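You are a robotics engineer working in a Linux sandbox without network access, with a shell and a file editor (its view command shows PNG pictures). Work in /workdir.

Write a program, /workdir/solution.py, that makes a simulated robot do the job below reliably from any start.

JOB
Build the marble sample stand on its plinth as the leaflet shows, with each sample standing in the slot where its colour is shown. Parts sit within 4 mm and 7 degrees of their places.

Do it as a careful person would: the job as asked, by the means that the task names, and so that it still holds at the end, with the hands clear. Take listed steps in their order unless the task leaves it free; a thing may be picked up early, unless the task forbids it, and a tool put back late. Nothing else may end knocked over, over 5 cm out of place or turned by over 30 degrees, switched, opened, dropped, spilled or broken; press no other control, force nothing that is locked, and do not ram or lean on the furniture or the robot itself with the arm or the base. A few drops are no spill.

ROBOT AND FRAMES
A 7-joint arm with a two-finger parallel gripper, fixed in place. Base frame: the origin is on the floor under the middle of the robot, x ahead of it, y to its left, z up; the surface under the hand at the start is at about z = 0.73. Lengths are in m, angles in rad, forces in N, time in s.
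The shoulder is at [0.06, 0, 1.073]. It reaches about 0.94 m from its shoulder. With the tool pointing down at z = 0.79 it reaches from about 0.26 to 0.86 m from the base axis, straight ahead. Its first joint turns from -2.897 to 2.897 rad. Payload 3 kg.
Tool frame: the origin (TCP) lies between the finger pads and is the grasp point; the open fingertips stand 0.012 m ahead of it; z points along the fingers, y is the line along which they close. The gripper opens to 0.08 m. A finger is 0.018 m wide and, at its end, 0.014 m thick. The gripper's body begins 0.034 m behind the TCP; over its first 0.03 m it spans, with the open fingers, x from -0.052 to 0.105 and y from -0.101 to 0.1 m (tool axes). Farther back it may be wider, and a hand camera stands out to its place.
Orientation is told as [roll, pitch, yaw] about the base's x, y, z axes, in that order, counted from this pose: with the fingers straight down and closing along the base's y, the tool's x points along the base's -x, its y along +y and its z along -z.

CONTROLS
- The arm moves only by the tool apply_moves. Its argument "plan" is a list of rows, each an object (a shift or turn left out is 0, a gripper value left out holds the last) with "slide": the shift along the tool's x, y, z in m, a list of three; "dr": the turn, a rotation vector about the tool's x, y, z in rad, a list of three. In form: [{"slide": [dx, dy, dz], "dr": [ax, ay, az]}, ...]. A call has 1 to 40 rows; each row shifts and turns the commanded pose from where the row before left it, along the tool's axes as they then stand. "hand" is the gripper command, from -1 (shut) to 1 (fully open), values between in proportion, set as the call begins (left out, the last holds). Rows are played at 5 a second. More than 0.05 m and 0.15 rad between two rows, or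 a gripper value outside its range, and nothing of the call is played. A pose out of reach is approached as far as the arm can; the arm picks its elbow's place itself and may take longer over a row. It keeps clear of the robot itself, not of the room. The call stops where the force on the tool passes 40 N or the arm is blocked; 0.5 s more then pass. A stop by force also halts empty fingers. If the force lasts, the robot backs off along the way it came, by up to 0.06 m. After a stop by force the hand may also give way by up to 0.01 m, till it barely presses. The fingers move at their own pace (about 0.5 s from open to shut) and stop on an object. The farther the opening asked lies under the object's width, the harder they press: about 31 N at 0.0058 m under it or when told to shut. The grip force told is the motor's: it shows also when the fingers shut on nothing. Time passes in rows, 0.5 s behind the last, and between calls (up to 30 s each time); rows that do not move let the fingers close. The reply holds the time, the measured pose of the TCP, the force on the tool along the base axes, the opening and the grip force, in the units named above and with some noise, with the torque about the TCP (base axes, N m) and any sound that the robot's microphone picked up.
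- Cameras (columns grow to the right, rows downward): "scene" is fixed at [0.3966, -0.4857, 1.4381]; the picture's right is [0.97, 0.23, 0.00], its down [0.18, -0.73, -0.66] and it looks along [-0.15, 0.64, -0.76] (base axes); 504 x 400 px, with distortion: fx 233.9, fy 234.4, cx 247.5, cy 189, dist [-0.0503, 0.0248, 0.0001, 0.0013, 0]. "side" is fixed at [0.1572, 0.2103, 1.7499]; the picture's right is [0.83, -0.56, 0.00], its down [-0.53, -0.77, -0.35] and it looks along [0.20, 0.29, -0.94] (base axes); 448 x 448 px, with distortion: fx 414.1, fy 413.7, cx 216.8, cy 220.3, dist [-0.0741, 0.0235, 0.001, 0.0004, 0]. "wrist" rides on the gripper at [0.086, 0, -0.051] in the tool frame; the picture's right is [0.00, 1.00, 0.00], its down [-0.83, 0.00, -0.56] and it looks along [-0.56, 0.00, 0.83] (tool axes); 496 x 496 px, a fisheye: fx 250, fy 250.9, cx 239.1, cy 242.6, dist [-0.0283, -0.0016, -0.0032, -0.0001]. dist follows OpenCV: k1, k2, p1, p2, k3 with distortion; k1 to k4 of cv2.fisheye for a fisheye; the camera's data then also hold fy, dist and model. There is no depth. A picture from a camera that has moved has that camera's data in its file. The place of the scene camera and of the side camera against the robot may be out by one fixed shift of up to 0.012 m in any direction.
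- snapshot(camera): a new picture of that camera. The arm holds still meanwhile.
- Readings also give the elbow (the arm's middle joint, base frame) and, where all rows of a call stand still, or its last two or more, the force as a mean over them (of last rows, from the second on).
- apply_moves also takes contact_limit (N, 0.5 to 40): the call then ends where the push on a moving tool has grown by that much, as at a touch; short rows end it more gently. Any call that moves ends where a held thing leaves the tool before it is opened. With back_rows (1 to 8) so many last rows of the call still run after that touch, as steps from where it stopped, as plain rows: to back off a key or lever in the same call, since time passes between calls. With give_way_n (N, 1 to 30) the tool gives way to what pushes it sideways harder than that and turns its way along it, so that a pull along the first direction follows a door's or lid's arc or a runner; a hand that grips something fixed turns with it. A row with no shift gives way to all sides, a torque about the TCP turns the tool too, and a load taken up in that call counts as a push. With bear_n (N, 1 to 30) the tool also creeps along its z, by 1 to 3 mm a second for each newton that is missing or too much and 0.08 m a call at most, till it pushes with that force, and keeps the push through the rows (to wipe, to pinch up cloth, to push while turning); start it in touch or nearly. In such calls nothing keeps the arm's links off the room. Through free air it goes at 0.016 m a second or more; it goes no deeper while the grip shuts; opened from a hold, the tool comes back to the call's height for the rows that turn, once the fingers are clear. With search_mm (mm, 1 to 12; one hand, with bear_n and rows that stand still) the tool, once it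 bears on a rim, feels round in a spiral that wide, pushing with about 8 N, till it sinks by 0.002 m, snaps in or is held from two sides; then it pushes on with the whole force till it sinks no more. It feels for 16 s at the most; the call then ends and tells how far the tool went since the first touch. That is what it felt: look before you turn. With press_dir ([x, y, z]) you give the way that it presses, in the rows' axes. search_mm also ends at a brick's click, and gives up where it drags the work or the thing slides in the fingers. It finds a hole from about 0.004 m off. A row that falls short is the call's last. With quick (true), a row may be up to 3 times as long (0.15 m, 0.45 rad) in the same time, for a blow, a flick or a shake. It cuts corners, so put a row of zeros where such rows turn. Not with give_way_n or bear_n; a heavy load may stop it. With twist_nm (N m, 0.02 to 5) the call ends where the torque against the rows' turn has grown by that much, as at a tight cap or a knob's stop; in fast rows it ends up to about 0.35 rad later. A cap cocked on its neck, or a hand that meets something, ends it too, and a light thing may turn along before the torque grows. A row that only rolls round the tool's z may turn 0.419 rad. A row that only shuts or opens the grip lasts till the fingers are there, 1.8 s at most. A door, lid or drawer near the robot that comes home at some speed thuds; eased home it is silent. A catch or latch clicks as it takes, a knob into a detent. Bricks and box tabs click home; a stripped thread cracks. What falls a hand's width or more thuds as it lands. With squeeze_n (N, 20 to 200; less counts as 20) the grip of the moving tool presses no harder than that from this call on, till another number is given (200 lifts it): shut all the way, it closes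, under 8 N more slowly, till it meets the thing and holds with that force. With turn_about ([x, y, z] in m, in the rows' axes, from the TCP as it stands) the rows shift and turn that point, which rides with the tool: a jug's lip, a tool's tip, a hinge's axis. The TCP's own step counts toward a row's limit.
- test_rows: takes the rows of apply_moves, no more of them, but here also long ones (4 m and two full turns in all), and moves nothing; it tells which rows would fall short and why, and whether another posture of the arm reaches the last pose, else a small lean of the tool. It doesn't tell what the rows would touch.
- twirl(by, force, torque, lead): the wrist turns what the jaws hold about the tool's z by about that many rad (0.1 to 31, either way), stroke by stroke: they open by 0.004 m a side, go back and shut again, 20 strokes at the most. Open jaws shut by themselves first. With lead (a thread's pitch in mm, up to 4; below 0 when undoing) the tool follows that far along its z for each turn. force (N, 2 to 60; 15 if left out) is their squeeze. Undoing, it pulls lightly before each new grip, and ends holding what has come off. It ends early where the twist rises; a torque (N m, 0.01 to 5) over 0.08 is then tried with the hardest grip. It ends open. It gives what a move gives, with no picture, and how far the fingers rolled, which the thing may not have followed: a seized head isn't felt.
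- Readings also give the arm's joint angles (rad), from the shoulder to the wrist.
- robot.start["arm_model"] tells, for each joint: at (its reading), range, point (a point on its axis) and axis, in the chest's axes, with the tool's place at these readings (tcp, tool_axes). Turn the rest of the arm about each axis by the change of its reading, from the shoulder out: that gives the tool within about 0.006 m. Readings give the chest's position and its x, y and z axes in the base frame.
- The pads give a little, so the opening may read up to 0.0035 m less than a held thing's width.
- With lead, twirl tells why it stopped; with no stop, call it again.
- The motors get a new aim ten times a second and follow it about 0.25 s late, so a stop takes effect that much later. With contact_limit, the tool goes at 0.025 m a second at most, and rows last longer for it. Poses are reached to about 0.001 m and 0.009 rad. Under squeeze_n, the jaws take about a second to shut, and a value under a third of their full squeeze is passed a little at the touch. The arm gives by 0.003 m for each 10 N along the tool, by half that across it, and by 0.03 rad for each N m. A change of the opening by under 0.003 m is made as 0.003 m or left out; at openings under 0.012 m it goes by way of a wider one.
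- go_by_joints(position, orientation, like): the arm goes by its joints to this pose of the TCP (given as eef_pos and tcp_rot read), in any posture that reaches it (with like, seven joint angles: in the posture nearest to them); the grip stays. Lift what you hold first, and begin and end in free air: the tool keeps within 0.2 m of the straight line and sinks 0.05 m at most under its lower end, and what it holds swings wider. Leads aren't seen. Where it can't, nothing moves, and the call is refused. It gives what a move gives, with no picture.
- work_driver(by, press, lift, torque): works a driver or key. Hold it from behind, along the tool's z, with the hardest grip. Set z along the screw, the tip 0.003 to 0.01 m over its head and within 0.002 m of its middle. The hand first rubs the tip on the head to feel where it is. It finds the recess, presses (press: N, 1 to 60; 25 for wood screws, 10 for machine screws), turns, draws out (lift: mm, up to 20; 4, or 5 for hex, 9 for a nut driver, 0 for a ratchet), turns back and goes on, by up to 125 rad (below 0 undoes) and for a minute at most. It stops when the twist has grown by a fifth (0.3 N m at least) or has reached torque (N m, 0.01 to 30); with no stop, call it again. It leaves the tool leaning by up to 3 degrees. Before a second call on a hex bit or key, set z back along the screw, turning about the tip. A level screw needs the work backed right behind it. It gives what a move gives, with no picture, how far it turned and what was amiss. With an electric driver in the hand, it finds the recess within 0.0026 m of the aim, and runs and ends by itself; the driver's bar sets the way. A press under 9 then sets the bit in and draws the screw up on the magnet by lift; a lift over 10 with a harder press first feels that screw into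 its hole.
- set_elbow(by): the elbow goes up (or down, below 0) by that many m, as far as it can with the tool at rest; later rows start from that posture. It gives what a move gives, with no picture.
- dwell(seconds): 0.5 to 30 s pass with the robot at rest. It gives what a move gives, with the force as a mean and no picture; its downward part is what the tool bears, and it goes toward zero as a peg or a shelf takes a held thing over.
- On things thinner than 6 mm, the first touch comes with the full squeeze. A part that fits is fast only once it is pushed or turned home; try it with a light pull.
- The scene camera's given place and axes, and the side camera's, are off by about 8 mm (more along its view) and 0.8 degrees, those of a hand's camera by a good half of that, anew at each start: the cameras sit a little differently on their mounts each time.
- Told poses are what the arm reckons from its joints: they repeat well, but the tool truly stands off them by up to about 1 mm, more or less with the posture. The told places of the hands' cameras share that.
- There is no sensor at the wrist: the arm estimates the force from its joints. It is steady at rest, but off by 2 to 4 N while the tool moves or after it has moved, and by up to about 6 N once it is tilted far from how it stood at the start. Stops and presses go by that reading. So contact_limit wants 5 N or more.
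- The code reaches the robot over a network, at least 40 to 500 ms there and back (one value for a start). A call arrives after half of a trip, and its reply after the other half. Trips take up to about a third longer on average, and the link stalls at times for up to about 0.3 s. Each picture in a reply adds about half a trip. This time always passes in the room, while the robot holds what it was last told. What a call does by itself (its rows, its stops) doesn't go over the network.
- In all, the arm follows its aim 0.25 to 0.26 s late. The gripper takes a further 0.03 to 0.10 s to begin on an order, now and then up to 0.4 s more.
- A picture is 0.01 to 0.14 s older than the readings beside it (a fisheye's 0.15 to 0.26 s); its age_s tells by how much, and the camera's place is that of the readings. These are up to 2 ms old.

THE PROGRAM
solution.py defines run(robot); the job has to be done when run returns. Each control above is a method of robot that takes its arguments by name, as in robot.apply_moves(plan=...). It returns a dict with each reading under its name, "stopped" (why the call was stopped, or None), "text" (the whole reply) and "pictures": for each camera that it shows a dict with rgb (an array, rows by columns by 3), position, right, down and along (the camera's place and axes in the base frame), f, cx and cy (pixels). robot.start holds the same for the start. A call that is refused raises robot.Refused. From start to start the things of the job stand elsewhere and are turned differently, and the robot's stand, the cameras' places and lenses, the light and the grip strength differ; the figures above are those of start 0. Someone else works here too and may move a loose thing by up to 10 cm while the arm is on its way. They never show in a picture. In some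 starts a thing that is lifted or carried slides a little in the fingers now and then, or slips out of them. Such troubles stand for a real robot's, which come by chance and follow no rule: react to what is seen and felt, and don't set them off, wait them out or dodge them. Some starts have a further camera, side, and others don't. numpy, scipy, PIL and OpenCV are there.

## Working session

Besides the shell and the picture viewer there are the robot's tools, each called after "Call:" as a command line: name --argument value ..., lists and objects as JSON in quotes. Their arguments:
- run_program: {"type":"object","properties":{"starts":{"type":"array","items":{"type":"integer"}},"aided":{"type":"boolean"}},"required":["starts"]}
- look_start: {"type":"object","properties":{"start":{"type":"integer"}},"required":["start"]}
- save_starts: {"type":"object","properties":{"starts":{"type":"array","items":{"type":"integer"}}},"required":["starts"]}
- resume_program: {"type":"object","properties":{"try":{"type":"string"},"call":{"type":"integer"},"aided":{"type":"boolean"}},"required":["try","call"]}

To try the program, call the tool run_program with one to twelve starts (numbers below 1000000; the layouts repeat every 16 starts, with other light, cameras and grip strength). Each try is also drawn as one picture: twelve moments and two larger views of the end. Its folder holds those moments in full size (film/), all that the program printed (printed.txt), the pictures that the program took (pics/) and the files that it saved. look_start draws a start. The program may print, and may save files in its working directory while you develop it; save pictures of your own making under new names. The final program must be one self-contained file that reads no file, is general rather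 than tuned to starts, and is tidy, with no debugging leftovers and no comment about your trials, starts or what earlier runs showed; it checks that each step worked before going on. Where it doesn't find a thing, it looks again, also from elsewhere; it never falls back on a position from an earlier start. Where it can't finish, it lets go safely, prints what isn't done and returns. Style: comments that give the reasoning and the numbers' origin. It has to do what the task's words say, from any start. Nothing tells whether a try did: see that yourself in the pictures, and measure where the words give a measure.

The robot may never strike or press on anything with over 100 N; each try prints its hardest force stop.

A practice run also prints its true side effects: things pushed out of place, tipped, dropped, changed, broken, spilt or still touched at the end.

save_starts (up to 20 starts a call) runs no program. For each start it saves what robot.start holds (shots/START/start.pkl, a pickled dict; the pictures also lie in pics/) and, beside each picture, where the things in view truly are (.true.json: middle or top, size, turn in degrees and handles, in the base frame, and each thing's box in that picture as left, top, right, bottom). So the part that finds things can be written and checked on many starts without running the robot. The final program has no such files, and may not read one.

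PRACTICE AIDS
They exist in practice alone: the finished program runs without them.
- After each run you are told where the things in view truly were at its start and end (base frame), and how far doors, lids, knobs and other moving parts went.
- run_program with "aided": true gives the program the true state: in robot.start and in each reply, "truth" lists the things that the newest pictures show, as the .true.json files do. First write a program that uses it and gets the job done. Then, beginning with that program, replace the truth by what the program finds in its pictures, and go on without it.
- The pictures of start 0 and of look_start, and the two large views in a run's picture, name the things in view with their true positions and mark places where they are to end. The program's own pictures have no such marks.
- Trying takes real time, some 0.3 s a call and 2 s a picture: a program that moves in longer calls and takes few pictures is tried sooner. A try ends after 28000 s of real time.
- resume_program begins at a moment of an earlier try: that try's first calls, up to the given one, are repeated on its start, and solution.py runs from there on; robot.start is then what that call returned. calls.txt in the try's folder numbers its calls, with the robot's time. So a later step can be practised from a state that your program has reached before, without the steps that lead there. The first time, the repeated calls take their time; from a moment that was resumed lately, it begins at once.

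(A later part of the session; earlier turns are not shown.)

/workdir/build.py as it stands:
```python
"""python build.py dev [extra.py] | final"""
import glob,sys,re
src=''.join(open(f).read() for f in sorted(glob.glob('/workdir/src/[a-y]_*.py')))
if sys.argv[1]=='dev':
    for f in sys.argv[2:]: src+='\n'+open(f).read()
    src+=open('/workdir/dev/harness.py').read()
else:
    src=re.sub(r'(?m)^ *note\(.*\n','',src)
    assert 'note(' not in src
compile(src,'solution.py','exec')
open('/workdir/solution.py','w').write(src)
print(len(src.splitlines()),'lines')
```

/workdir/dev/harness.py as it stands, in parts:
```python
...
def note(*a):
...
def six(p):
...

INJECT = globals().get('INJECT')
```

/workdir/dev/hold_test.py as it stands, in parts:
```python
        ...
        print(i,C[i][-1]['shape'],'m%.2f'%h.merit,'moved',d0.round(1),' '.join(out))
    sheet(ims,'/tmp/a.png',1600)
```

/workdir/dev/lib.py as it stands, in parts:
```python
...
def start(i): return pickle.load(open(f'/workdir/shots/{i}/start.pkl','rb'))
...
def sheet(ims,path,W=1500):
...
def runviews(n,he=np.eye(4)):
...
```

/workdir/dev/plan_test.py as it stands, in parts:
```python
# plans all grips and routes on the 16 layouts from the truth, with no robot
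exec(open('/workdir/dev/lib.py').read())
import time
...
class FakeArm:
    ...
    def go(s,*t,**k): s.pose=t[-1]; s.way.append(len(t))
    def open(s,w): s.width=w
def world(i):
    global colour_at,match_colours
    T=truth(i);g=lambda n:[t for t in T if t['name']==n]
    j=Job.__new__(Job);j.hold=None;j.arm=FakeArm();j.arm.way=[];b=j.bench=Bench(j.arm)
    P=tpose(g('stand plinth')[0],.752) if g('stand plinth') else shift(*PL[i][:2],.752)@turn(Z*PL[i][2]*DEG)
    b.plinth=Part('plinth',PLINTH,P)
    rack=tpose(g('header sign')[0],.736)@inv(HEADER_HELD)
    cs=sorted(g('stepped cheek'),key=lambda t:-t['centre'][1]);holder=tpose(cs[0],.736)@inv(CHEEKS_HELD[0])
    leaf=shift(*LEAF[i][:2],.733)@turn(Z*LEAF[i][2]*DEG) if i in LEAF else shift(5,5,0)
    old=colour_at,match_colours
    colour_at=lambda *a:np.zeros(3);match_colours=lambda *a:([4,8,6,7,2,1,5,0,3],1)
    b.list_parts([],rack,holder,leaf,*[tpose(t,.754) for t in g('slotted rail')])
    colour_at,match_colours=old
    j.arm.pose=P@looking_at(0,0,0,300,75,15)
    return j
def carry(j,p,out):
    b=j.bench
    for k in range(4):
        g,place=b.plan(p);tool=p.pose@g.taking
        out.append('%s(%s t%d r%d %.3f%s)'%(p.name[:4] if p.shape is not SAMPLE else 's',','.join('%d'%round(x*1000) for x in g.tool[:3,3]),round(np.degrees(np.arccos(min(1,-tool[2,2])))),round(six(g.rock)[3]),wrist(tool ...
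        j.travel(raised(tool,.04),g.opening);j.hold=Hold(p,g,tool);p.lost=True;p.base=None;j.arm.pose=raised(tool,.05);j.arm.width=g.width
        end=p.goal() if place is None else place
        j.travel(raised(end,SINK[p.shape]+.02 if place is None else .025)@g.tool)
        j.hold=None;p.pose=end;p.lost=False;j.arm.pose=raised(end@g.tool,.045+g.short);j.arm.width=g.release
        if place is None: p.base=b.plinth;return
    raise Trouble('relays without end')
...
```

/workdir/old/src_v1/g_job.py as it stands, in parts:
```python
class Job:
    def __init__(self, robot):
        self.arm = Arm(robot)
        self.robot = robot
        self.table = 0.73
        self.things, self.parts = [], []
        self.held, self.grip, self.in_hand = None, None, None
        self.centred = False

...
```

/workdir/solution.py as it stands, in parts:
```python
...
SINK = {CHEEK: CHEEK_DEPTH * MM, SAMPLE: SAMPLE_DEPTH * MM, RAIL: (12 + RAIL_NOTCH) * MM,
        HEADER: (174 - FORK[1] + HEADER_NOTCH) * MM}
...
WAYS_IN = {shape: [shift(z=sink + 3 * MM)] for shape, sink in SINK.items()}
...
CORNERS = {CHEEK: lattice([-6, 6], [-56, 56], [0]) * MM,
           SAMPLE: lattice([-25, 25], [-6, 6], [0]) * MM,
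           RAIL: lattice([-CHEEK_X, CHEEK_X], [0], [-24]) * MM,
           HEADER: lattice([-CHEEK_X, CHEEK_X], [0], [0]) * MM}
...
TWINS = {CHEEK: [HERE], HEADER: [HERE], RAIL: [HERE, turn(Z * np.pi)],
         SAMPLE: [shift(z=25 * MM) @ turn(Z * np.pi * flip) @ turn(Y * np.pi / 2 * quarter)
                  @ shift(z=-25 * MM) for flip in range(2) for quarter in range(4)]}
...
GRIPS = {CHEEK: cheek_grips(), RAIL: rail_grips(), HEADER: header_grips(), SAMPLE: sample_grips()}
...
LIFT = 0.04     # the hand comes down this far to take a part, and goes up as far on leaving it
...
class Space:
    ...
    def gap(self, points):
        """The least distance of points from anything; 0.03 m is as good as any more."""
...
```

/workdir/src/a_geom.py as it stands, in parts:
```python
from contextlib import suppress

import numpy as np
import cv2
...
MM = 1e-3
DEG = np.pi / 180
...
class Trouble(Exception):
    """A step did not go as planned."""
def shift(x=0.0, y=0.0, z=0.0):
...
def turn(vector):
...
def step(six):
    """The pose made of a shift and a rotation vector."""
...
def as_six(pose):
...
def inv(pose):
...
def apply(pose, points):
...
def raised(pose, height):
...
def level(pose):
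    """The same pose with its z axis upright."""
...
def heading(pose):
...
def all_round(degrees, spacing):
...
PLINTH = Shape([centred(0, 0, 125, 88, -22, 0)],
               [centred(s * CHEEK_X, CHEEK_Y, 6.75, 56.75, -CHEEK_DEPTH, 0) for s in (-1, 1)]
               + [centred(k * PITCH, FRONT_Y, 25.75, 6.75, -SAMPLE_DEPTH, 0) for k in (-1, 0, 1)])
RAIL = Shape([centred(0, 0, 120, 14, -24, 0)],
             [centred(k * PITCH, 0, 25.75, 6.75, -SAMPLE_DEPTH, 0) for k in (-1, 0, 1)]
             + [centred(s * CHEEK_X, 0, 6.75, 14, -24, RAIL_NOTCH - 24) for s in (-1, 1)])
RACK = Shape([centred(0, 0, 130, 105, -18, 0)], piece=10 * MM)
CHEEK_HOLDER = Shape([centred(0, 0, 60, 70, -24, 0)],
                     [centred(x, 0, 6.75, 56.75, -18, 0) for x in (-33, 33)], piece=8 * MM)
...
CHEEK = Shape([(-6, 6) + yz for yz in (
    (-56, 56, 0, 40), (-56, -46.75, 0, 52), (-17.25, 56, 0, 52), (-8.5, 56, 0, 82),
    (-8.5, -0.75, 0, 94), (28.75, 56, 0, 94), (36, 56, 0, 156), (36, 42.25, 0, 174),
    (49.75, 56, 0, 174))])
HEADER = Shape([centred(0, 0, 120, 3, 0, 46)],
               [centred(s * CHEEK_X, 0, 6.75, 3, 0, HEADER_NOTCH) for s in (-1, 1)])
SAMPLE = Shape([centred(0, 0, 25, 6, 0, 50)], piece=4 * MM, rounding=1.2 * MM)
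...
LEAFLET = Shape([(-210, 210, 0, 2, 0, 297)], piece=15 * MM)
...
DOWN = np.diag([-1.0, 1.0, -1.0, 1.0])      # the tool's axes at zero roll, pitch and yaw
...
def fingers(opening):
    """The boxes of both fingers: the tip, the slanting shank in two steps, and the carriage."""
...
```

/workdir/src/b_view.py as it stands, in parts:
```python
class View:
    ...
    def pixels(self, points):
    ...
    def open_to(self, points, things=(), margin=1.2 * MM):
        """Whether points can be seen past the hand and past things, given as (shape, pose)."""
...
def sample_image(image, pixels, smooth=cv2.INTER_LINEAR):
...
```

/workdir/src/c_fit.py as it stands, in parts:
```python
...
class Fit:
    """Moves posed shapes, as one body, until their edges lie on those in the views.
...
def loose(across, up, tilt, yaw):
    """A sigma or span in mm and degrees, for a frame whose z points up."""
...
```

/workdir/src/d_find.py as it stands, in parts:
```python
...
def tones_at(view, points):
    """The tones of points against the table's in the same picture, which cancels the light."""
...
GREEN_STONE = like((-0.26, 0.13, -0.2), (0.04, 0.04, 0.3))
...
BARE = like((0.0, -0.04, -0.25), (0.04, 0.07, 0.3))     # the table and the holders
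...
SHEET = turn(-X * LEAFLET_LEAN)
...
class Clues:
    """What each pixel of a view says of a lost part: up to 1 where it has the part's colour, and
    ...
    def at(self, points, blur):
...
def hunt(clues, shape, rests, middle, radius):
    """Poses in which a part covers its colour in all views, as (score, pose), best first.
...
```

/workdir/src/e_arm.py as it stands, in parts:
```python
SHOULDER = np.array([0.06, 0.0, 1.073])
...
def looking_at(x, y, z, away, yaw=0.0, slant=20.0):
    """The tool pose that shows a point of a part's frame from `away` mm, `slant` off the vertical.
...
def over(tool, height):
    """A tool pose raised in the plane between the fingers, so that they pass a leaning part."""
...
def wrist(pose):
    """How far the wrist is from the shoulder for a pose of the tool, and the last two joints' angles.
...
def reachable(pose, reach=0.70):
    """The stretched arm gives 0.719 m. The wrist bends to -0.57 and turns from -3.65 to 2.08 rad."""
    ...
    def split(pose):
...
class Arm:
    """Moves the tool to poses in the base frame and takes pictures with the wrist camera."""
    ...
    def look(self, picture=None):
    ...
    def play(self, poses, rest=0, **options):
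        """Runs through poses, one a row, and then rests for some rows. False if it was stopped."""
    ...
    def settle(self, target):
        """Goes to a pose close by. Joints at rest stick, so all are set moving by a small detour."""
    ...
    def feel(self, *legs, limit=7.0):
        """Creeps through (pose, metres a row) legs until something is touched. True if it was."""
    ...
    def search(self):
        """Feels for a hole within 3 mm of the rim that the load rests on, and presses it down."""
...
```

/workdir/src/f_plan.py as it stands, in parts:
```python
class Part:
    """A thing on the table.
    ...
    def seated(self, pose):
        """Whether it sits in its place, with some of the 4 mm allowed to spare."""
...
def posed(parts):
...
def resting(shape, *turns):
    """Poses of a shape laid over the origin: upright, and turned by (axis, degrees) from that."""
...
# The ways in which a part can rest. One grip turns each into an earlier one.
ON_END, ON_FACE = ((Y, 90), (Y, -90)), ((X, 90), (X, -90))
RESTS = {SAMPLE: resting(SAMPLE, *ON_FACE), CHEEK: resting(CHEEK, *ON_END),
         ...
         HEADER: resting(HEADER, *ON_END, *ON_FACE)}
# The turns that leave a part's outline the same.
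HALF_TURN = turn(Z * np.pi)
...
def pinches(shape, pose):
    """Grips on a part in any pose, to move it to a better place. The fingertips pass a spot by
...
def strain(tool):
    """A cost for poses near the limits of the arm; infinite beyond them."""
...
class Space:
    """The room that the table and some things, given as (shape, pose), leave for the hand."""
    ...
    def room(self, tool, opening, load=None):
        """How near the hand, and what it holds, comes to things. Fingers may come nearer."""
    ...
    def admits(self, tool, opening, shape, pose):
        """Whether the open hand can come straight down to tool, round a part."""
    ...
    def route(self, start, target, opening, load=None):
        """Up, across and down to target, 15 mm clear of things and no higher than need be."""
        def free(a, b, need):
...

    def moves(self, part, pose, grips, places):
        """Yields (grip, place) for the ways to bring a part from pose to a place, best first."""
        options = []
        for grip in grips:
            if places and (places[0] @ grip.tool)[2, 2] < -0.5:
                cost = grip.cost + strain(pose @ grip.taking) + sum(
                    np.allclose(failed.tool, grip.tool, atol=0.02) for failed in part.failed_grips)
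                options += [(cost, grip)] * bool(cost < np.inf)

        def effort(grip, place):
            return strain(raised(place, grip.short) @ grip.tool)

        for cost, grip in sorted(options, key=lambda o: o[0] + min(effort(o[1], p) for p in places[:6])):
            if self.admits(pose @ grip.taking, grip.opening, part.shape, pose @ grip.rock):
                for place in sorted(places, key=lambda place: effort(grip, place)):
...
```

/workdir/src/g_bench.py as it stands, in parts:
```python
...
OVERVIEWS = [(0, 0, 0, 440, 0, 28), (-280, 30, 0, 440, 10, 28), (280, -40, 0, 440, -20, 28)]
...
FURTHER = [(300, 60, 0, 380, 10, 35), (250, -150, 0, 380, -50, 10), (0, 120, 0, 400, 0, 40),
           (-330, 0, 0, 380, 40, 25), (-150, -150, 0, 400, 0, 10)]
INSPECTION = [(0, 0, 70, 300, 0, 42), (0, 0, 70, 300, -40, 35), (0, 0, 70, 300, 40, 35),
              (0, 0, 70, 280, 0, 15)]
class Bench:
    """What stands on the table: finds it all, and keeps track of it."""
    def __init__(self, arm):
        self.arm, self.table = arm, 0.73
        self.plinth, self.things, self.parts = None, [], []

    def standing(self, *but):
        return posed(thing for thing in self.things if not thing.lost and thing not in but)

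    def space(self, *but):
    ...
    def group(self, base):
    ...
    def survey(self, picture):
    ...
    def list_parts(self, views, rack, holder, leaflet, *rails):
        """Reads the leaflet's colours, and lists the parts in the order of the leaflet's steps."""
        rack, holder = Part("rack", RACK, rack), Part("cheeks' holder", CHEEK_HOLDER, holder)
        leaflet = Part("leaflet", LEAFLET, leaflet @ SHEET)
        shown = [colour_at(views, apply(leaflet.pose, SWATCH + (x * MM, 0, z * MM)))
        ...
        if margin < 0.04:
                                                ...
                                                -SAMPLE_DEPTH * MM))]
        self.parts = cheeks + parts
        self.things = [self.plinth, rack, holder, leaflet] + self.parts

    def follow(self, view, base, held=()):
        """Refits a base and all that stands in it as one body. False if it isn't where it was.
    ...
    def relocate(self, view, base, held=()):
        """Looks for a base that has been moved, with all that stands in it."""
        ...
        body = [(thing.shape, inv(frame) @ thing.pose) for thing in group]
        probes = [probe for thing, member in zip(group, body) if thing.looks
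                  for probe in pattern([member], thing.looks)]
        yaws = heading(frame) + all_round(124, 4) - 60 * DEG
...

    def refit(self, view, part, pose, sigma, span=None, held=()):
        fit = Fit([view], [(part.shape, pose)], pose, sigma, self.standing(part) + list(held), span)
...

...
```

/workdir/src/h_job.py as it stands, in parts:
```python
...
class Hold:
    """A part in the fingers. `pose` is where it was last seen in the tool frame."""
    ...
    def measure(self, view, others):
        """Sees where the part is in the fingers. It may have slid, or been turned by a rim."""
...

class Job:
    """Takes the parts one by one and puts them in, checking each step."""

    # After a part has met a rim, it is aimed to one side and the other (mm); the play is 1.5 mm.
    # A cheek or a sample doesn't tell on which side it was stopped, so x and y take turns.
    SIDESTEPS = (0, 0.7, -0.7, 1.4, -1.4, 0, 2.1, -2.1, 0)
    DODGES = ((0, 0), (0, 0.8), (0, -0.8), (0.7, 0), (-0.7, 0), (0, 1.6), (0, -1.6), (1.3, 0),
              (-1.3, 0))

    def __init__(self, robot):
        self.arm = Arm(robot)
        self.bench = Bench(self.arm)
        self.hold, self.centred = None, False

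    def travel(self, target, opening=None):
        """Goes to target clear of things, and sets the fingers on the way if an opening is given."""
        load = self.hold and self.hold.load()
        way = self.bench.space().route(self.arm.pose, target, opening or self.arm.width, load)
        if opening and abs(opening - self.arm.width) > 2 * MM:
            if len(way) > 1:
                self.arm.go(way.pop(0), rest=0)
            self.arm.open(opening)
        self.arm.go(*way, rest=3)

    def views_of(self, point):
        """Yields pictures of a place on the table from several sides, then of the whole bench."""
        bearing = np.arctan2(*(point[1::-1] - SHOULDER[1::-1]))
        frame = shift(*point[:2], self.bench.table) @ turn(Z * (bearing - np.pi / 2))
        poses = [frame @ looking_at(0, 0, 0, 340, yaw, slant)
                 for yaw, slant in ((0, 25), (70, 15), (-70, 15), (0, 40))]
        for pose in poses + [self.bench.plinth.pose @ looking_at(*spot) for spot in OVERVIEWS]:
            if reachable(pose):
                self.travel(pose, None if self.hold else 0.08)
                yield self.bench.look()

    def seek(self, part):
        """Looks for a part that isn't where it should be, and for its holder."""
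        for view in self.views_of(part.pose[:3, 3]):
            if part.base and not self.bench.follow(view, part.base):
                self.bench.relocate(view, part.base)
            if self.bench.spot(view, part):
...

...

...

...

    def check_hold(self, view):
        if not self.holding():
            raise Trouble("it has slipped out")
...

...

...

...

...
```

```bash
cd /workdir; cat > dev/ed.py <<'E'
def sub(f,a,b):
    s=open(f).read(); assert s.count(a)==1,(f,a,s.count(a)); open(f,'w').write(s.replace(a,b))
def cut(f,a,b,new):
    s=open(f).read(); i=s.index(a); j=s.index(b,i) if b else len(s); open(f,'w').write(s[:i]+new+s[j:])
G,V,C,D,A,P,B,J=['/workdir/src/%s.py'%n for n in 'a_geom b_view c_fit d_find e_arm f_plan g_bench h_job'.split()]
E
python - <<'E'
exec(open('dev/ed.py').read())
cut(P,'ON_END, ON_FACE =','# The turns that leave','''ABOUT_X, ABOUT_Y = ((X, 90), (X, -90)), ((Y, 90), (Y, -90))
RESTS = {SAMPLE: resting(SAMPLE, *ABOUT_X), CHEEK: resting(CHEEK, *ABOUT_Y),
         RAIL: resting(RAIL, *ABOUT_Y, *ABOUT_X, (X, 180)),
         HEADER: resting(HEADER, *ABOUT_Y, *ABOUT_X)}
''')
cut(P,'    def moves(',None,'''    def moves(self, part, poses, grips, places):
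        """Yields (pose, grip, place) for the ways to bring a part to a place, best first.

        The places are all the same way up. Several poses are twins of one another.
        """
        def effort(grip, place):
            return strain(raised(place, grip.short) @ grip.tool)

        options = []
        for grip in grips:
            if places and (places[0] @ grip.tool)[2, 2] < -0.5:
                cost = grip.cost + effort(grip, places[0]) * (len(places) == 1 or np.nan)
                failed = sum(np.allclose(g.tool, grip.tool, atol=0.02) for g in part.failed_grips)
                options += [(cost + failed + strain(pose @ grip.taking), pose, grip) for pose in poses]
        for cost, pose, grip in sorted(options, key=lambda option: option[0]):
            if cost < np.inf and self.admits(pose @ grip.taking, grip.opening, part.shape,
                                             pose @ grip.rock):
                for place in sorted(places, key=lambda place: effort(grip, place)):
                    if effort(grip, place) < np.inf and self.admits(
                            raised(place, grip.short) @ grip.tool, grip.release, part.shape, place):
                        yield pose, grip, place
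''')
sub(P,"cost = grip.cost + effort(grip, places[0]) * (len(places) == 1 or np.nan)","cost = grip.cost + (effort(grip, places[0]) if len(places) == 1 else 0)")

sub(B,'''        self.plinth, self.things, self.parts = None, [], []

    def standing(self, *but):
        return posed(thing for thing in self.things if not thing.lost and thing not in but)
''','''        self.plinth, self.holder, self.things, self.parts = None, None, [], []
        self.hold = None

    def others(self, *but):
        """The things on the table, without the one in the hand."""
        return [t for t in self.things if t not in but and not (self.hold and t is self.hold.part)]

    def standing(self, *but):
        return posed(self.others(*but))
''')
sub(B,'''Part("rack", RACK, rack), Part("cheeks' holder", CHEEK_HOLDER, holder)
        leaflet = Part("leaflet", LEAFLET, leaflet @ SHEET)''','''Part("rack", RACK, rack, BARE), Part("holder", CHEEK_HOLDER, holder, BARE)
        leaflet = Part("leaflet", LEAFLET, leaflet @ SHEET, anything)''')
sub(B,'''        self.parts = cheeks + parts
''','''        self.holder, self.parts = holder, cheeks + parts
''')
sub(B,"zip(group, body) if thing.looks\n","zip(group, body) if thing.looks is not BARE\n")
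cut(B,'    def refit(',None,'''    def refit(self, views, part, pose, sigma, span=None, start=(0,) * 6, held=()):
        """Fits one part. sigma and span count about its middle, along and across the level."""
        flat = pose[:3, np.abs(pose[2, :2]).argmin()]
        frame = shift(*apply(pose, part.shape.centre)) @ turn(Z * np.arctan2(flat[1], flat[0]))
        fit = Fit(views, [(part.shape, pose)], frame, sigma, self.standing(part) + list(held), span,
                  start)
        fit.pose = fit.move @ pose
        note("refit", part.name, fit.six / loose(1, 1, 1, 1), fit.support, fit.merit, round(fit.count))
        return fit

    def colour_shows(self, view, part, pose):
        """How well the part's colour shows where it would be at pose, from 0 to 1."""
        points = apply(pose, part.shape.core)
        points = points[view.open_to(points, self.standing(part))]
        return part.looks(tones_at(view, points)).mean() if len(points) > 4 else 0

    def confirm(self, view, part):
        """Whether a part shows in its seat, by its edges and its colour. It may be stuck higher."""
        fit = self.refit([view], part, part.goal(), loose(0.8, 3, 1, 0.7), loose(0, 4.5, 0, 0),
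                         np.r_[3 * MM * Z, 0, 0, 0])
        colour = self.colour_shows(view, part, fit.pose)
        note("confirm", part.name, fit.merit, colour, part.misses(fit.pose).mean(0) * 1000)
        if fit.merit > 0.45 and colour > 0.2 and part.seated(fit.pose):
            self.seat(part, fit.pose)
            return True
        return False

    def seat(self, part, pose):
        """Notes a part as built in. It rests on its seat's floor, somewhere within the play."""
        x, y, _, _, _, yaw = as_six(inv(part.goal()) @ pose)
        part.pose = part.goal() @ shift(*np.clip([x, y], -MM, MM)) @ turn(Z * yaw)
        part.base, part.lost = self.plinth, False

    def spot(self, views, part, radius):
        """Looks for a lost part in any pose, within radius of the last one known. True if found."""
        clues = [Clues(view, part, self.others(part), self.table) for view in views]
        middle = np.r_[part.middle()[:2], self.table]
        guesses = [pose for _, pose in hunt(clues, part.shape, RESTS[part.shape], middle, radius)]
        home = part.home and part.home[0].pose @ part.home[1]
        # Its colour hardly tells which side of a rail is up, nor which edge of the header.
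        if part.shape in (RAIL, HEADER):
            centre = shift(*part.shape.centre)
            guesses = [pose @ centre @ turn(X * roll) @ inv(centre) for pose in guesses[:3]
                       for roll in all_round(360, 90 if part.shape is RAIL else 180)]
        best, found, space = 0.25, None, Space(self.standing(part), self.table)
        for guess in [part.pose] + [home] * bool(part.home) + guesses[:12]:
            fit = self.refit(views, part, guess, loose(5, 5, 4, 4), loose(3, 0, 0, 2))
            colour = np.mean([clue.at(apply(fit.pose, part.shape.core)[None], 1.5) for clue in clues])
            note("spot", part.name, fit.merit, colour, six(fit.pose), space.gap(apply(fit.pose, part.shape.skin)) * 1000) if fit.merit * colour > 0.1 else None
            # It has to rest on something.
            if fit.merit > 0.4 and space.gap(apply(fit.pose, part.shape.skin)) < 5 * MM:
                if fit.merit * np.sqrt(max(colour, 0)) > best:
                    best, found = fit.merit * np.sqrt(colour), fit.pose
        if found is None:
            return False
        # Of poses that look alike, it has the one that it takes the least turn to get into.
        part.pose = max((found @ twin for twin in TWINS[part.shape]),
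                        key=lambda pose: np.trace(inv(part.pose) @ pose))
        part.base, part.lost = None, False
        if part.seated(part.pose):
            self.seat(part, part.pose)
        elif part.home and np.abs(apply(inv(home) @ part.pose, CORNERS[part.shape])
                                  - CORNERS[part.shape]).max() < 3.5 * MM:
            part.pose, part.base = home, part.home[0]
        note("found", part.name, best, part.base and part.base.name, six(part.pose), part.middle() * 1000)
        return True

    def free_places(self, part, rest):
        """Places for a part on the table in front of the plinth, 30 mm clear of all else."""
        if part.shape is HEADER and abs(rest[2, 0]) > 0.9:
            # On its end the header stands only in a slot: those of the cheeks' holder are free.
            return [self.holder.pose @ slot @ turn(Z * yaw * DEG) @ rest
                    for slot in CHEEKS_HELD for yaw in (90, -90)]
        frame = raised(level(self.plinth.pose), self.table - self.plinth.pose[2, 3])
        space = Space(self.standing(part), 0)
        places = [frame @ shift(x * MM, y * MM) @ turn(Z * yaw) @ rest
                  for y in (-170, -220) for x in (0, -100, 100, -200, 200)
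                  for yaw in all_round(360, 45)]
        return [place for place in places if space.gap(apply(place, part.shape.skin)) >= 0.03]

    def moves(self, part, pose, ranks):
        """Yields (pose, grip, place, rank): into the stand (rank -1), then to the ranked rests."""
        space, shape = self.space(part), part.shape
        twins = [pose, pose @ HALF_TURN] if shape is RAIL else [pose]
        for move in space.moves(part, twins, GRIPS[shape], [part.goal()]):
            yield (*move, -1)
        grips = pinches(shape, pose) + GRIPS[shape] if ranks else []
        for rank, rest in enumerate(RESTS[shape][:ranks]):
            for move in islice(space.moves(part, [pose], grips, self.free_places(part, rest)), 24):
                yield (*move, rank)

    def plan(self, part):
        """The grip for a part, and a place on the table for it if it can't go straight in.

        A place will do only if the part can be brought on from there to a better way of resting.
        """
        for pose, grip, place, rank in self.moves(part, part.pose, len(RESTS[part.shape])):
            if rank < 0 or any(self.moves(part, place, rank)):
                part.pose = pose
                return grip, None if rank < 0 else place
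        raise Trouble("there is no room to grip it")
''')
sub(G,'from contextlib import suppress\n','from contextlib import suppress\nfrom itertools import islice\n')

s=open(J).read()
s=s.replace('self.hold, self.centred = None, False','self.centred = False').replace('self.hold','self.bench.hold').replace('self.bench.holding','self.holding')
open(J,'w').write(s)
cut(J,'class Job:',None,'''class Job:
    """Takes the parts one by one and puts them in, checking each step."""

    # After a part has met a rim, it is aimed to one side and the other (mm); the play is 1.5 mm.
    # A cheek or a sample doesn't tell on which side it was stopped, so x and y take turns.
    SIDESTEPS = (0, 0.7, -0.7, 1.4, -1.4, 0, 2.1, -2.1, 0)
    DODGES = ((0, 0), (0, 0.8), (0, -0.8), (0.7, 0), (-0.7, 0), (0, 1.6), (0, -1.6), (1.3, 0),
              (-1.3, 0))

    def __init__(self, robot):
        self.arm = Arm(robot)
        self.bench = Bench(self.arm)
        self.centred = False

    @property
    def hold(self):
        return self.bench.hold

    def travel(self, target, opening=None):
        """Goes to target clear of things, and sets the fingers on the way if an opening is given."""
        load = self.hold and self.hold.load()
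        way = self.bench.space().route(self.arm.pose, target, opening or self.arm.width, load)
        if opening and abs(opening - self.arm.width) > 2 * MM:
            if len(way) > 1:
                self.arm.go(way.pop(0), rest=0)
            self.arm.open(opening)
        self.arm.go(*way, rest=3)

    def views_from(self, poses):
        """Yields pictures from those of the poses that the hand can get to."""
        for pose in poses:
            load = self.hold and self.hold.load()
            if reachable(pose) and self.bench.space().room(pose, 0.08, load) > 15 * MM:
                self.travel(pose, None if self.hold else 0.08)
                yield self.bench.look()

    def views_of(self, point):
        """Yields pictures of a place on the table from several sides."""
        bearing = np.arctan2(*(point[1::-1] - SHOULDER[1::-1]))
        frame = shift(*point[:2], self.bench.table) @ turn(Z * (bearing - np.pi / 2))
        return self.views_from(frame @ looking_at(0, 0, 20, *spot) for spot in AROUND)

    def seek(self, part):
        """Looks for a part that isn't where it should be: close by, and then all over the bench."""
        bench, views = self.bench, []
        for view in islice(self.views_of(part.middle()), 3):
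            views.append(view)
            if part.base and not bench.follow(view, part.base):
                bench.relocate(view, part.base)
            if part.base is bench.plinth and bench.confirm(view, part):
                return
        if views and bench.spot(views, part, 0.25):
            return
        for spot in OVERVIEWS + FURTHER:
            # One far view gives a rough pose only, which close ones have to bear out.
            for view in self.views_from([bench.plinth.pose @ looking_at(*spot)]):
                last = part.pose
                if bench.spot([view], part, 1):
                    if bench.spot(list(islice(self.views_of(part.middle()), 3)), part, 0.1):
                        return
                    part.pose, part.base, part.lost = last, None, True
        raise Trouble("it can't be found")

    def take(self, part, grip):
        bench, arm = self.bench, self.arm
        self.travel(over(part.pose @ grip.taking, LIFT), grip.opening)
        view = bench.look()
        # In a holder the part has only its play; seen with the holder, it is placed much better.
        if part.base and bench.follow(view, part.base):
            fit = bench.refit([view], part, part.pose, loose(0.4, 0.2, 0.2, 0.4))
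        else:
            fit = bench.refit([view], part, part.pose, loose(3, 1.5, 0.3, 2), loose(4, 0, 0, 3))
        note("colour", bench.colour_shows(view, part, fit.pose))
        if fit.merit < (0.65 if part.shape is RAIL else 0.35):
            raise Trouble("it is not where it was")
        part.pose = fit.pose
        tool = part.pose @ grip.taking
        if arm.feel((over(tool, LIFT - 5 * MM), 2 * MM), (tool, 5 * MM), limit=10):
            raise Trouble("the hand met something on its way down")
        arm.play([tool], 2)
        note("at grip", six(inv(tool) @ arm.pose))
        hold = Hold(part, grip, arm.pose)
        arm.open(0)
        note("closed", arm.width * 1000, arm.force)
        # The pads give a little, so the opening may read up to 3.5 mm under the part's width.
        if not -4 * MM < arm.width - grip.width < 1.5 * MM:
            raise Trouble("the fingers did not close on it")
        bench.hold, part.base = hold, None
        # Out along its slot, which holds it by 18 mm at most.
        if arm.feel((over(tool, 0.022), 3 * MM), limit=20):
            raise Trouble("it does not come up")
        arm.go(over(tool, 0.05), rest=1)

    def centre_on(self, view):
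        """Learns from the first part held where the middle of the fingers is, across the picture."""
        fit = self.hold.fit(view, self.bench.standing(), Hold.FIRM + np.r_[3 * MM * Y, 0, 0, 0],
                            np.r_[3 * MM * Y, 0, 0, 0])
        note("centre", fit.six / loose(1, 1, 1, 1), fit.merit)
        if fit.merit > 0.6:
            aside = shift(y=fit.six[1])
            self.arm.mount, self.centred = inv(aside) @ self.arm.mount, True
            self.arm.to_camera, view.hand = self.arm.to_camera @ aside, view.hand @ aside

    def holding(self):
        return self.hold and self.arm.width > self.hold.grip.width - 4 * MM

    def see_hold(self):
        """Takes a picture, and sees in it where the part is in the fingers."""
        if not self.holding():
            raise Trouble("it has slipped out")
        view = self.bench.look()
        if not self.centred:
            self.centre_on(view)
        self.hold.measure(view, self.bench.standing())
        return view

    def sight(self, hosts=False):
        """Sees the held part and the stand in one picture. Gives the part's pose."""
        bench, view = self.bench, self.see_hold()
        held = self.hold.posed(view)
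        if not bench.follow(view, bench.plinth, held):
            return None
        # The parts that will carry it may have shifted in their own play.
        for host, _ in self.hold.part.seats * hosts:
            if host.base:
                fit = bench.refit([view], host, host.pose, loose(0.5, 0.05, 0.1, 0.3), held=held)
                if fit.merit > 0.55 and fit.count > 15:
                    host.pose = fit.pose
        return held[0][1]

    def come_over(self, part):
        """Brings the held part over its seat, and finds the stand again if that has been moved."""
        self.see_hold()
        for _ in range(2):
            self.travel(raised(part.goal(), SINK[part.shape] + 0.02) @ inv(self.hold.pose))
            if self.sight(hosts=True) is not None:
                return
            for view in islice(self.views_of(self.bench.plinth.middle()), 1):
                self.bench.relocate(view, self.bench.plinth, self.hold.posed(view))
        raise Trouble("the stand is not where it was")

    def line_up(self, part, hover):
        """Holds the part at a pose counted from its place. Gives how much too high it ends up."""
        wanted = apply(hover, CORNERS[part.shape]) - CORNERS[part.shape]
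        # The arm lands within about 0.3 mm, so a closer landing is waited for a few times only.
        for allowed in (0.45, 0.5, 0.6, 0.7, 0.8, 1.0, 1.5):
            self.arm.settle(part.goal() @ hover @ inv(self.hold.pose))
            pose = self.sight()
            if pose is not None:
                misses = part.misses(pose) - wanted
                note("off", misses.mean(0) * 1000, np.abs(misses[:, :2]).max(0) * 1000)
                if np.abs(misses[:, :2]).max() < allowed * MM:
                    return misses[:, 2].mean()
        raise Trouble("it can't be lined up with its seat")

    def lower(self, part, dodge, force):
        """One try at putting the held part in. Gives its corners' heights over the floor."""
        arm, dodge, short = self.arm, shift(*np.array(dodge) * MM), self.hold.grip.short
        hover, *way = [dodge @ pose for pose in WAYS_IN[part.shape]]
        too_high = self.line_up(part, hover)
        goal = part.goal()
        tool = inv(hover) @ inv(goal) @ arm.target
        # Aimed 2 mm past the floor, it is pressed home.
        for k, pose in enumerate(way + [raised(dodge, short or -2 * MM)]):
            if arm.feel((goal @ raised(pose, -too_high) @ tool, 1.2 * MM), limit=force) and k == 0:
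                break
        if part.shape is SAMPLE:
            if part.misses(arm.pose @ self.hold.pose)[:, 2].mean() > max(short + MM, 5 * MM):
                note("search")
                arm.search()
        # A part that rests on a rim by one end turns in the fingers and is hardly felt.
        pose = self.sight()
        return part.misses(arm.pose @ self.hold.pose if pose is None else pose)[:, 2]

    def put_in(self, part):
        short, stops = self.hold.grip.short, [0, 0]
        self.come_over(part)
        for attempt, dodge in enumerate(self.DODGES):
            if part.shape in NOTCH:
                dodge = [self.SIDESTEPS[n] for n in stops]
            heights = self.lower(part, dodge, 7 + attempt)
            note("down", part.name, bool(self.arm.stopped), heights * 1000, dodge, self.arm.force)
            if heights.max() < (short + 1.5 * MM if short else 3 * MM):
                break
            # In its seats but short by a notch's depth, a part has missed along its length.
            if part.shape in NOTCH:
                stops[int(abs(heights.max() - SINK[part.shape] + NOTCH[part.shape]) < 3 * MM)] += 1
            self.arm.go(raised(self.arm.pose, SINK[part.shape] + 5 * MM - heights.min()),
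                        spacing=5 * MM)
        else:
            raise Trouble("it does not go in")
        self.release(part.goal())
        part.base = self.bench.plinth
        view = self.bench.look()
        if not (self.bench.follow(view, part.base) and self.bench.confirm(view, part)):
            self.seek(part)

    def release(self, place):
        """Opens the fingers by 3 mm a side and draws them up."""
        hold, self.bench.hold = self.hold, None
        hold.part.pose, hold.part.lost = place, True
        self.arm.open(hold.grip.release)
        self.arm.go(over(self.arm.pose, LIFT + 5 * MM), spacing=0.015)

    def set_down(self, place):
        """Puts the held part down. It may have slid, so the table is felt for."""
        arm, tool = self.arm, place @ inv(self.hold.pose)
        self.travel(raised(tool, 0.03))
        if not self.holding():
            raise Trouble("it has slipped out")
        arm.feel((raised(tool, 0.012), 3 * MM), (raised(tool, -5 * MM), 1.2 * MM), limit=8)
        note("set down", (arm.pose[2, 3] - tool[2, 3]) * 1000, bool(arm.stopped))
        if arm.pose[2, 3] > tool[2, 3] + 0.01:
            arm.go(raised(tool, 0.04), spacing=0.01)
            raise Trouble("something lies where it was to be put down")
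        self.release(place)

    def let_go(self):
        """Frees the hand after a trouble: what it still holds is put down on the table."""
        arm, bench, hold = self.arm, self.bench, self.hold
        if self.holding():
            # It may sit in a slot, and not as was thought, so it first goes straight up.
            if bench.space().room(arm.pose, arm.width, hold.load()) < 15 * MM:
                arm.feel((over(arm.pose, 0.05), 4 * MM), limit=20)
            space, part, to_tool = bench.space(), hold.part, inv(hold.pose)
            places = (place for rest in RESTS[part.shape] for place in bench.free_places(part, rest)
                      if strain(place @ to_tool) < 2
                      and space.admits(place @ to_tool, hold.grip.release, part.shape, place))
            for place in islice(places, 0, 24, 8):
                with suppress(Trouble):
                    return self.set_down(place)
        if self.holding():
            arm.feel((raised(arm.pose, bench.table - arm.pose[2, 3]), 2 * MM), limit=8)
            return self.release(arm.pose @ hold.pose)
        if hold:
            # It has fallen from the hand.
            pose, bench.hold = arm.pose @ hold.pose, None
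            hold.part.pose = raised(pose, bench.table - apply(pose, hold.part.shape.skin)[:, 2].min())
        if bench.space().room(arm.pose, arm.width) < 10 * MM:
            arm.open(arm.width + 6 * MM)
            arm.go(over(arm.pose, LIFT), spacing=0.015)

    def build(self, part):
        """Brings one part into the stand, whatever has become of it. False if that fails."""
        bench, troubles = self.bench, 0
        for _ in range(12):
            grip = None
            try:
                if part.lost:
                    self.seek(part)
                if part.base is bench.plinth:
                    return True
                if any(host is part for other in bench.group(bench.plinth) for host, _ in other.seats):
                    raise Trouble("it is out of place, but other parts stand on it")
                grip, place = bench.plan(part)
                note("grip", part.name, grip.cost, six(grip.tool @ DOWN), six(grip.rock)[3], grip.short * 1000, np.array(wrist(part.pose @ grip.taking)), place is not None and six(place))
                self.take(part, grip)
                if place is None:
                    self.put_in(part)
                else:
                    self.set_down(place)
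            except Trouble as trouble:
                print(f"The {part.name}: {trouble}.")
                note("TROUBLE", part.name, trouble, (self.arm.stopped or "")[:60], self.arm.width * 1000)
                with suppress(Trouble):
                    self.let_go()
                part.lost = True
                part.failed_grips += [grip] if grip else []
                # With no grip to try, one more look is all that can help.
                troubles += grip is None
                if troubles == 2:
                    break
        return False

    def inspect(self):
        """Looks at the stand from the front and both sides. Parts not seen in it count as lost."""
        bench = self.bench
        doubtful = [part for part in bench.parts if part.base is bench.plinth]
        for view in self.views_from(bench.plinth.pose @ looking_at(*spot) for spot in INSPECTION):
            if not bench.follow(view, bench.plinth):
                bench.relocate(view, bench.plinth)
            doubtful = [part for part in doubtful if not bench.confirm(view, part)]
            if not doubtful:
                break
        for part in doubtful:
            part.lost = True

    def missing(self):
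        return [part for part in self.bench.parts if part.lost or part.base is not self.bench.plinth]

    def do(self, picture):
        self.bench.survey(picture)
        for _ in range(3):
            # A sample that can't be got at may be easier once the others have left the rack.
            for part in self.missing():
                if not self.build(part) and part.shape is not SAMPLE:
                    raise Trouble(f"the {part.name} could not be put in")
            self.inspect()
            if not self.missing():
                return
        raise Trouble("not all of the parts could be put in")


def run(robot):
    job = Job(robot)
    try:
        job.do(robot.start["pictures"]["wrist"])
        print("The stand is built, and every part was seen in its place.")
    except (Trouble, robot.Refused) as trouble:
        with suppress(Trouble, robot.Refused):
            job.let_go()
        left = ", ".join(part.name for part in job.missing()) or "all of the parts"
        print(f"Stopped, since {trouble}. Not in place: {left}.")
''')
sub(B,'''INSPECTION = [''','''# Views round a spot: distance, yaw and slant. The first three that can be reached are used.
AROUND = [(320, 0, 30), (320, 70, 28), (320, -70, 28), (320, 0, 5), (340, 35, 40), (340, -35, 40),
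          (400, 0, 45)]
INSPECTION = [''')
s=open('dev/harness.py').read().replace("\nINJECT = globals().get('INJECT')\n","");open('dev/harness.py','w').write(s)
s=open('dev/plan_test.py').read().replace('j.hold=None;j.arm=Fake','j.arm=Fake').replace('j.hold=','j.bench.hold=').replace("Part('plinth',PLINTH,P)","Part('plinth',PLINTH,P,GREEN_STONE)").replace('j.travel(raised(tool,.04)','j.travel(over(tool,.04)').replace('p.lost=True;','').replace('range(4):','range(5):');open('dev/plan_test.py','w').write(s)
E
python build.py dev; timeout 500 python dev/plan_test.py 0 15 3
```

```text
1835 lines
0 7 left(0,2,70 t30 r0 0.612) righ(0,2,70 t30 r0 0.618) fron(0,0,-8 t0 r0 0.388) back(0,0,-8 t0 r0 0.551) head(45,0,36 t15 r3 0.672) s(0,0,43 t10 r0 0.635) s(0,3,58 t25 r0 0.706) s(0,0,55 t0 r0 0.637) s(0,0,43 t10 r0 0.671) s(0,0,43 t10 r0 0.601) s(0,0,55 t0 r0 0.558) s(0,0,45 t25 r0 0.548) s(0,0,45 t30 r0 0.669) s(0,3,56 t10 r0 0.667)
15 10 left(0,2,70 t30 r0 0.545) righ(0,2,70 t25 r0 0.554) fron(0,0,-8 t0 r0 0.535) back(0,0,-8 t0 r0 0.420) head(80,0,42 t16 r6 0.712) s(0,0,43 t10 r0 0.641) s(0,0,44 t20 r0 0.704) s(0,0,39 t0 r0 0.689 RELAY) s(0,0,55 t0 r0 0.425) s(0,0,44 t20 r0 0.665) s(0,0,43 t10 r0 0.593) s(0,0,55 t0 r0 0.585) s(0,0,45 t25 r0 0.573) s(0,0,45 t25 r0 0.649) s(0,0,55 t0 r0 0.662)
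3 10 left(0,2,70 t30 r0 0.652) righ(0,2,70 t30 r0 0.663) fron(0,0,-8 t0 r0 0.411) back(0,0,-8 t0 r0 0.609) head(45,0,36 t12 r6 0.690) s(0,0,43 t10 r0 0.605) s(0,0,44 t20 r0 0.669) s(0,0,39 t0 r0 0.653 RELAY) s(0,0,55 t0 r0 0.405) s(0,0,43 t10 r0 0.654) s(0,0,43 t10 r0 0.558) s(0,0,55 t0 r0 0.549) s(0,0,45 t25 r0 0.537) s(0,0,45 t25 r0 0.615) s(0,0,55 t0 r0 0.627)
```

```bash
cd /workdir; cat > dev/fall_test.py <<'E'
# plans the recovery from random fallen poses, with no robot
import sys;args=sys.argv[1:];sys.argv=['x']
exec(open('/workdir/dev/plan_test.py').read().split("if __name__")[0])
note=lambda *a:None
rng=np.random.default_rng(int(args[0]))
for case in range(int(args[1])):
    i=int(rng.integers(16));k=int(rng.choice([0,1,2,3,4,5,7,9,12]) if len(args)<3 else rng.choice(eval(args[2])));j=world(i);b=j.bench
    for p in b.parts[:k]: p.pose=p.goal();p.base=b.plinth
    p=b.parts[k];m=p.middle();rests=RESTS[p.shape]
    r=int(rng.choice({CHEEK:[1,2],RAIL:[3,4,5],HEADER:[3,4],SAMPLE:[1,2]}[p.shape]))
    for t in range(3000):
        h=.73 if p.shape is not SAMPLE or rng.random()<.1 else .748
        pose=shift(*(m[:2]+rng.normal(0,.03+t*3e-5,2)),h)@turn(Z*(heading(p.pose)+rng.normal(0,.4)))@rests[r]
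        pts=apply(pose,p.shape.core)
        if Space(b.standing(p),0).gap(pts)>1.5*MM and (h==.73 or Space(b.standing(p),0).gap(apply(pose,p.shape.centre[None]))<8*MM): break
    p.pose=pose;p.base=None;out=[];t=time.time();gap=Space(b.standing(p),0).gap(raised(pose,.002)[None,:3,3]*0+apply(raised(pose,.002),p.shape.skin))
    try: carry(j,p,out)
    except Trouble as e: out.append('!! '+str(e))
    print(i,p.name[:12],'rest',r,'h%.3f gap %.0f'%(h,gap*1000),'%ds'%(time.time()-t),' '.join(out),flush=True)
E
(timeout 500 python dev/fall_test.py 1 20 > /tmp/f1.txt 2>&1 &) ; cat > /tmp/t.py <<'E'
exec(open('/workdir/dev/lib.py').read())
ims=[]
for r,P in (('16_53',(.648,0,-90)),('16_54',(.529,.458,-45)),('14_48',(.423,.564,-45))):
    V=runviews(r);ks=sorted(V)[1:4];F=shift(P[0],P[1],.73)@turn(Z*P[2]*DEG)
    acc=0;w=1e-9
    A,B=np.meshgrid(np.arange(-600,600,2.5),np.arange(300,-560,-2.5));pts=apply(F,np.stack([A,B,0*A],-1)*MM)
    for k in sorted(V)[1:9]:
        v=V[k];s=v.open_to(pts.reshape(-1,3)).reshape(A.shape)/np.linalg.norm(pts-v.camera[:3,3],axis=2)**8
        acc=acc+sample_image(v.rgb,v.pixels(pts))*s[...,None];w=w+s
    im=(acc/w[...,None]).astype(np.uint8).copy()
    for y in range(-500,300,100): im[int((300-y)/2.5),::6]=(0,255,255);cv2.putText(im,str(y),(1,int((300-y)/2.5)-2),0,.35,(255,0,255))
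    for x in range(-500,600,100): im[::6,int((x+600)/2.5)]=(0,255,255)
    ims.append(im)
sheet(ims,'/tmp/a.png',1500)
E
python /tmp/t.py; sleep 200; cat /tmp/f1.txt
```

```text
7 header rest 4 h0.730 gap 5 3s !! there is no room to grip it
15 centre sampl rest 2 h0.748 gap 2 11s s(0,-7,25 t0 r0 0.697 RELAY) s(0,-10,41 t50 r0 0.407 RELAY) s(0,0,55 t0 r0 0.425)
```

View /tmp/a.png

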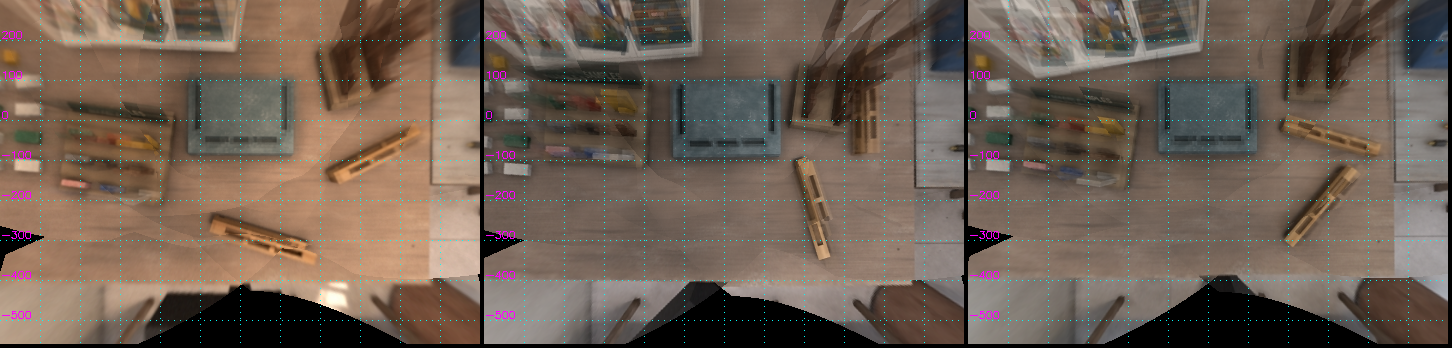

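```bash
cd /workdir && cat /tmp/f1.txt; ps aux | grep python | head; wc -l src/*.py; ls dev runs | head -100
```

```text
7 header rest 4 h0.730 gap 5 3s !! there is no room to grip it
15 centre sampl rest 2 h0.748 gap 2 11s s(0,-7,25 t0 r0 0.697 RELAY) s(0,-10,41 t50 r0 0.407 RELAY) s(0,0,55 t0 r0 0.425)
agent     4926  0.0  0.0   7696  3224 ?        S    16:08   0:00 timeout 500 python dev/fall_test.py 1 20
agent     4959  0.0  0.0   4320  2624 ?        S    16:12   0:00 grep python
  215 src/a_geom.py
   61 src/b_view.py
  181 src/c_fit.py
  274 src/d_find.py
  158 src/e_arm.py
  264 src/f_plan.py
  278 src/g_bench.py
  369 src/h_job.py
 1800 total
dev:
base0.py
check.py
downs.py
ed.py
fall_test.py
fitplinth.py
harness.py
he9.npy
hold_test.py
lib.py
n.sh
plan_test.py
view.py
vis0.py
x_drift.py
x_inject.py
x_survey.py
x_wobble.py

runs:
002_start3
003_start9
004_start11
005_start9
006_start9
007_start16
007_start19
007_start24
007_start31
008_start9
009_start20
009_start27
009_start9
010_start20
011_start20
012_start20
013_start21
013_start32
013_start35
013_start47
014_start48
014_start49
014_start50
014_start52
014_start53
014_start54
014_start55
014_start56
014_start57
014_start58
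014_start60
014_start61
015_start48
016_start52
016_start53
016_start54
```

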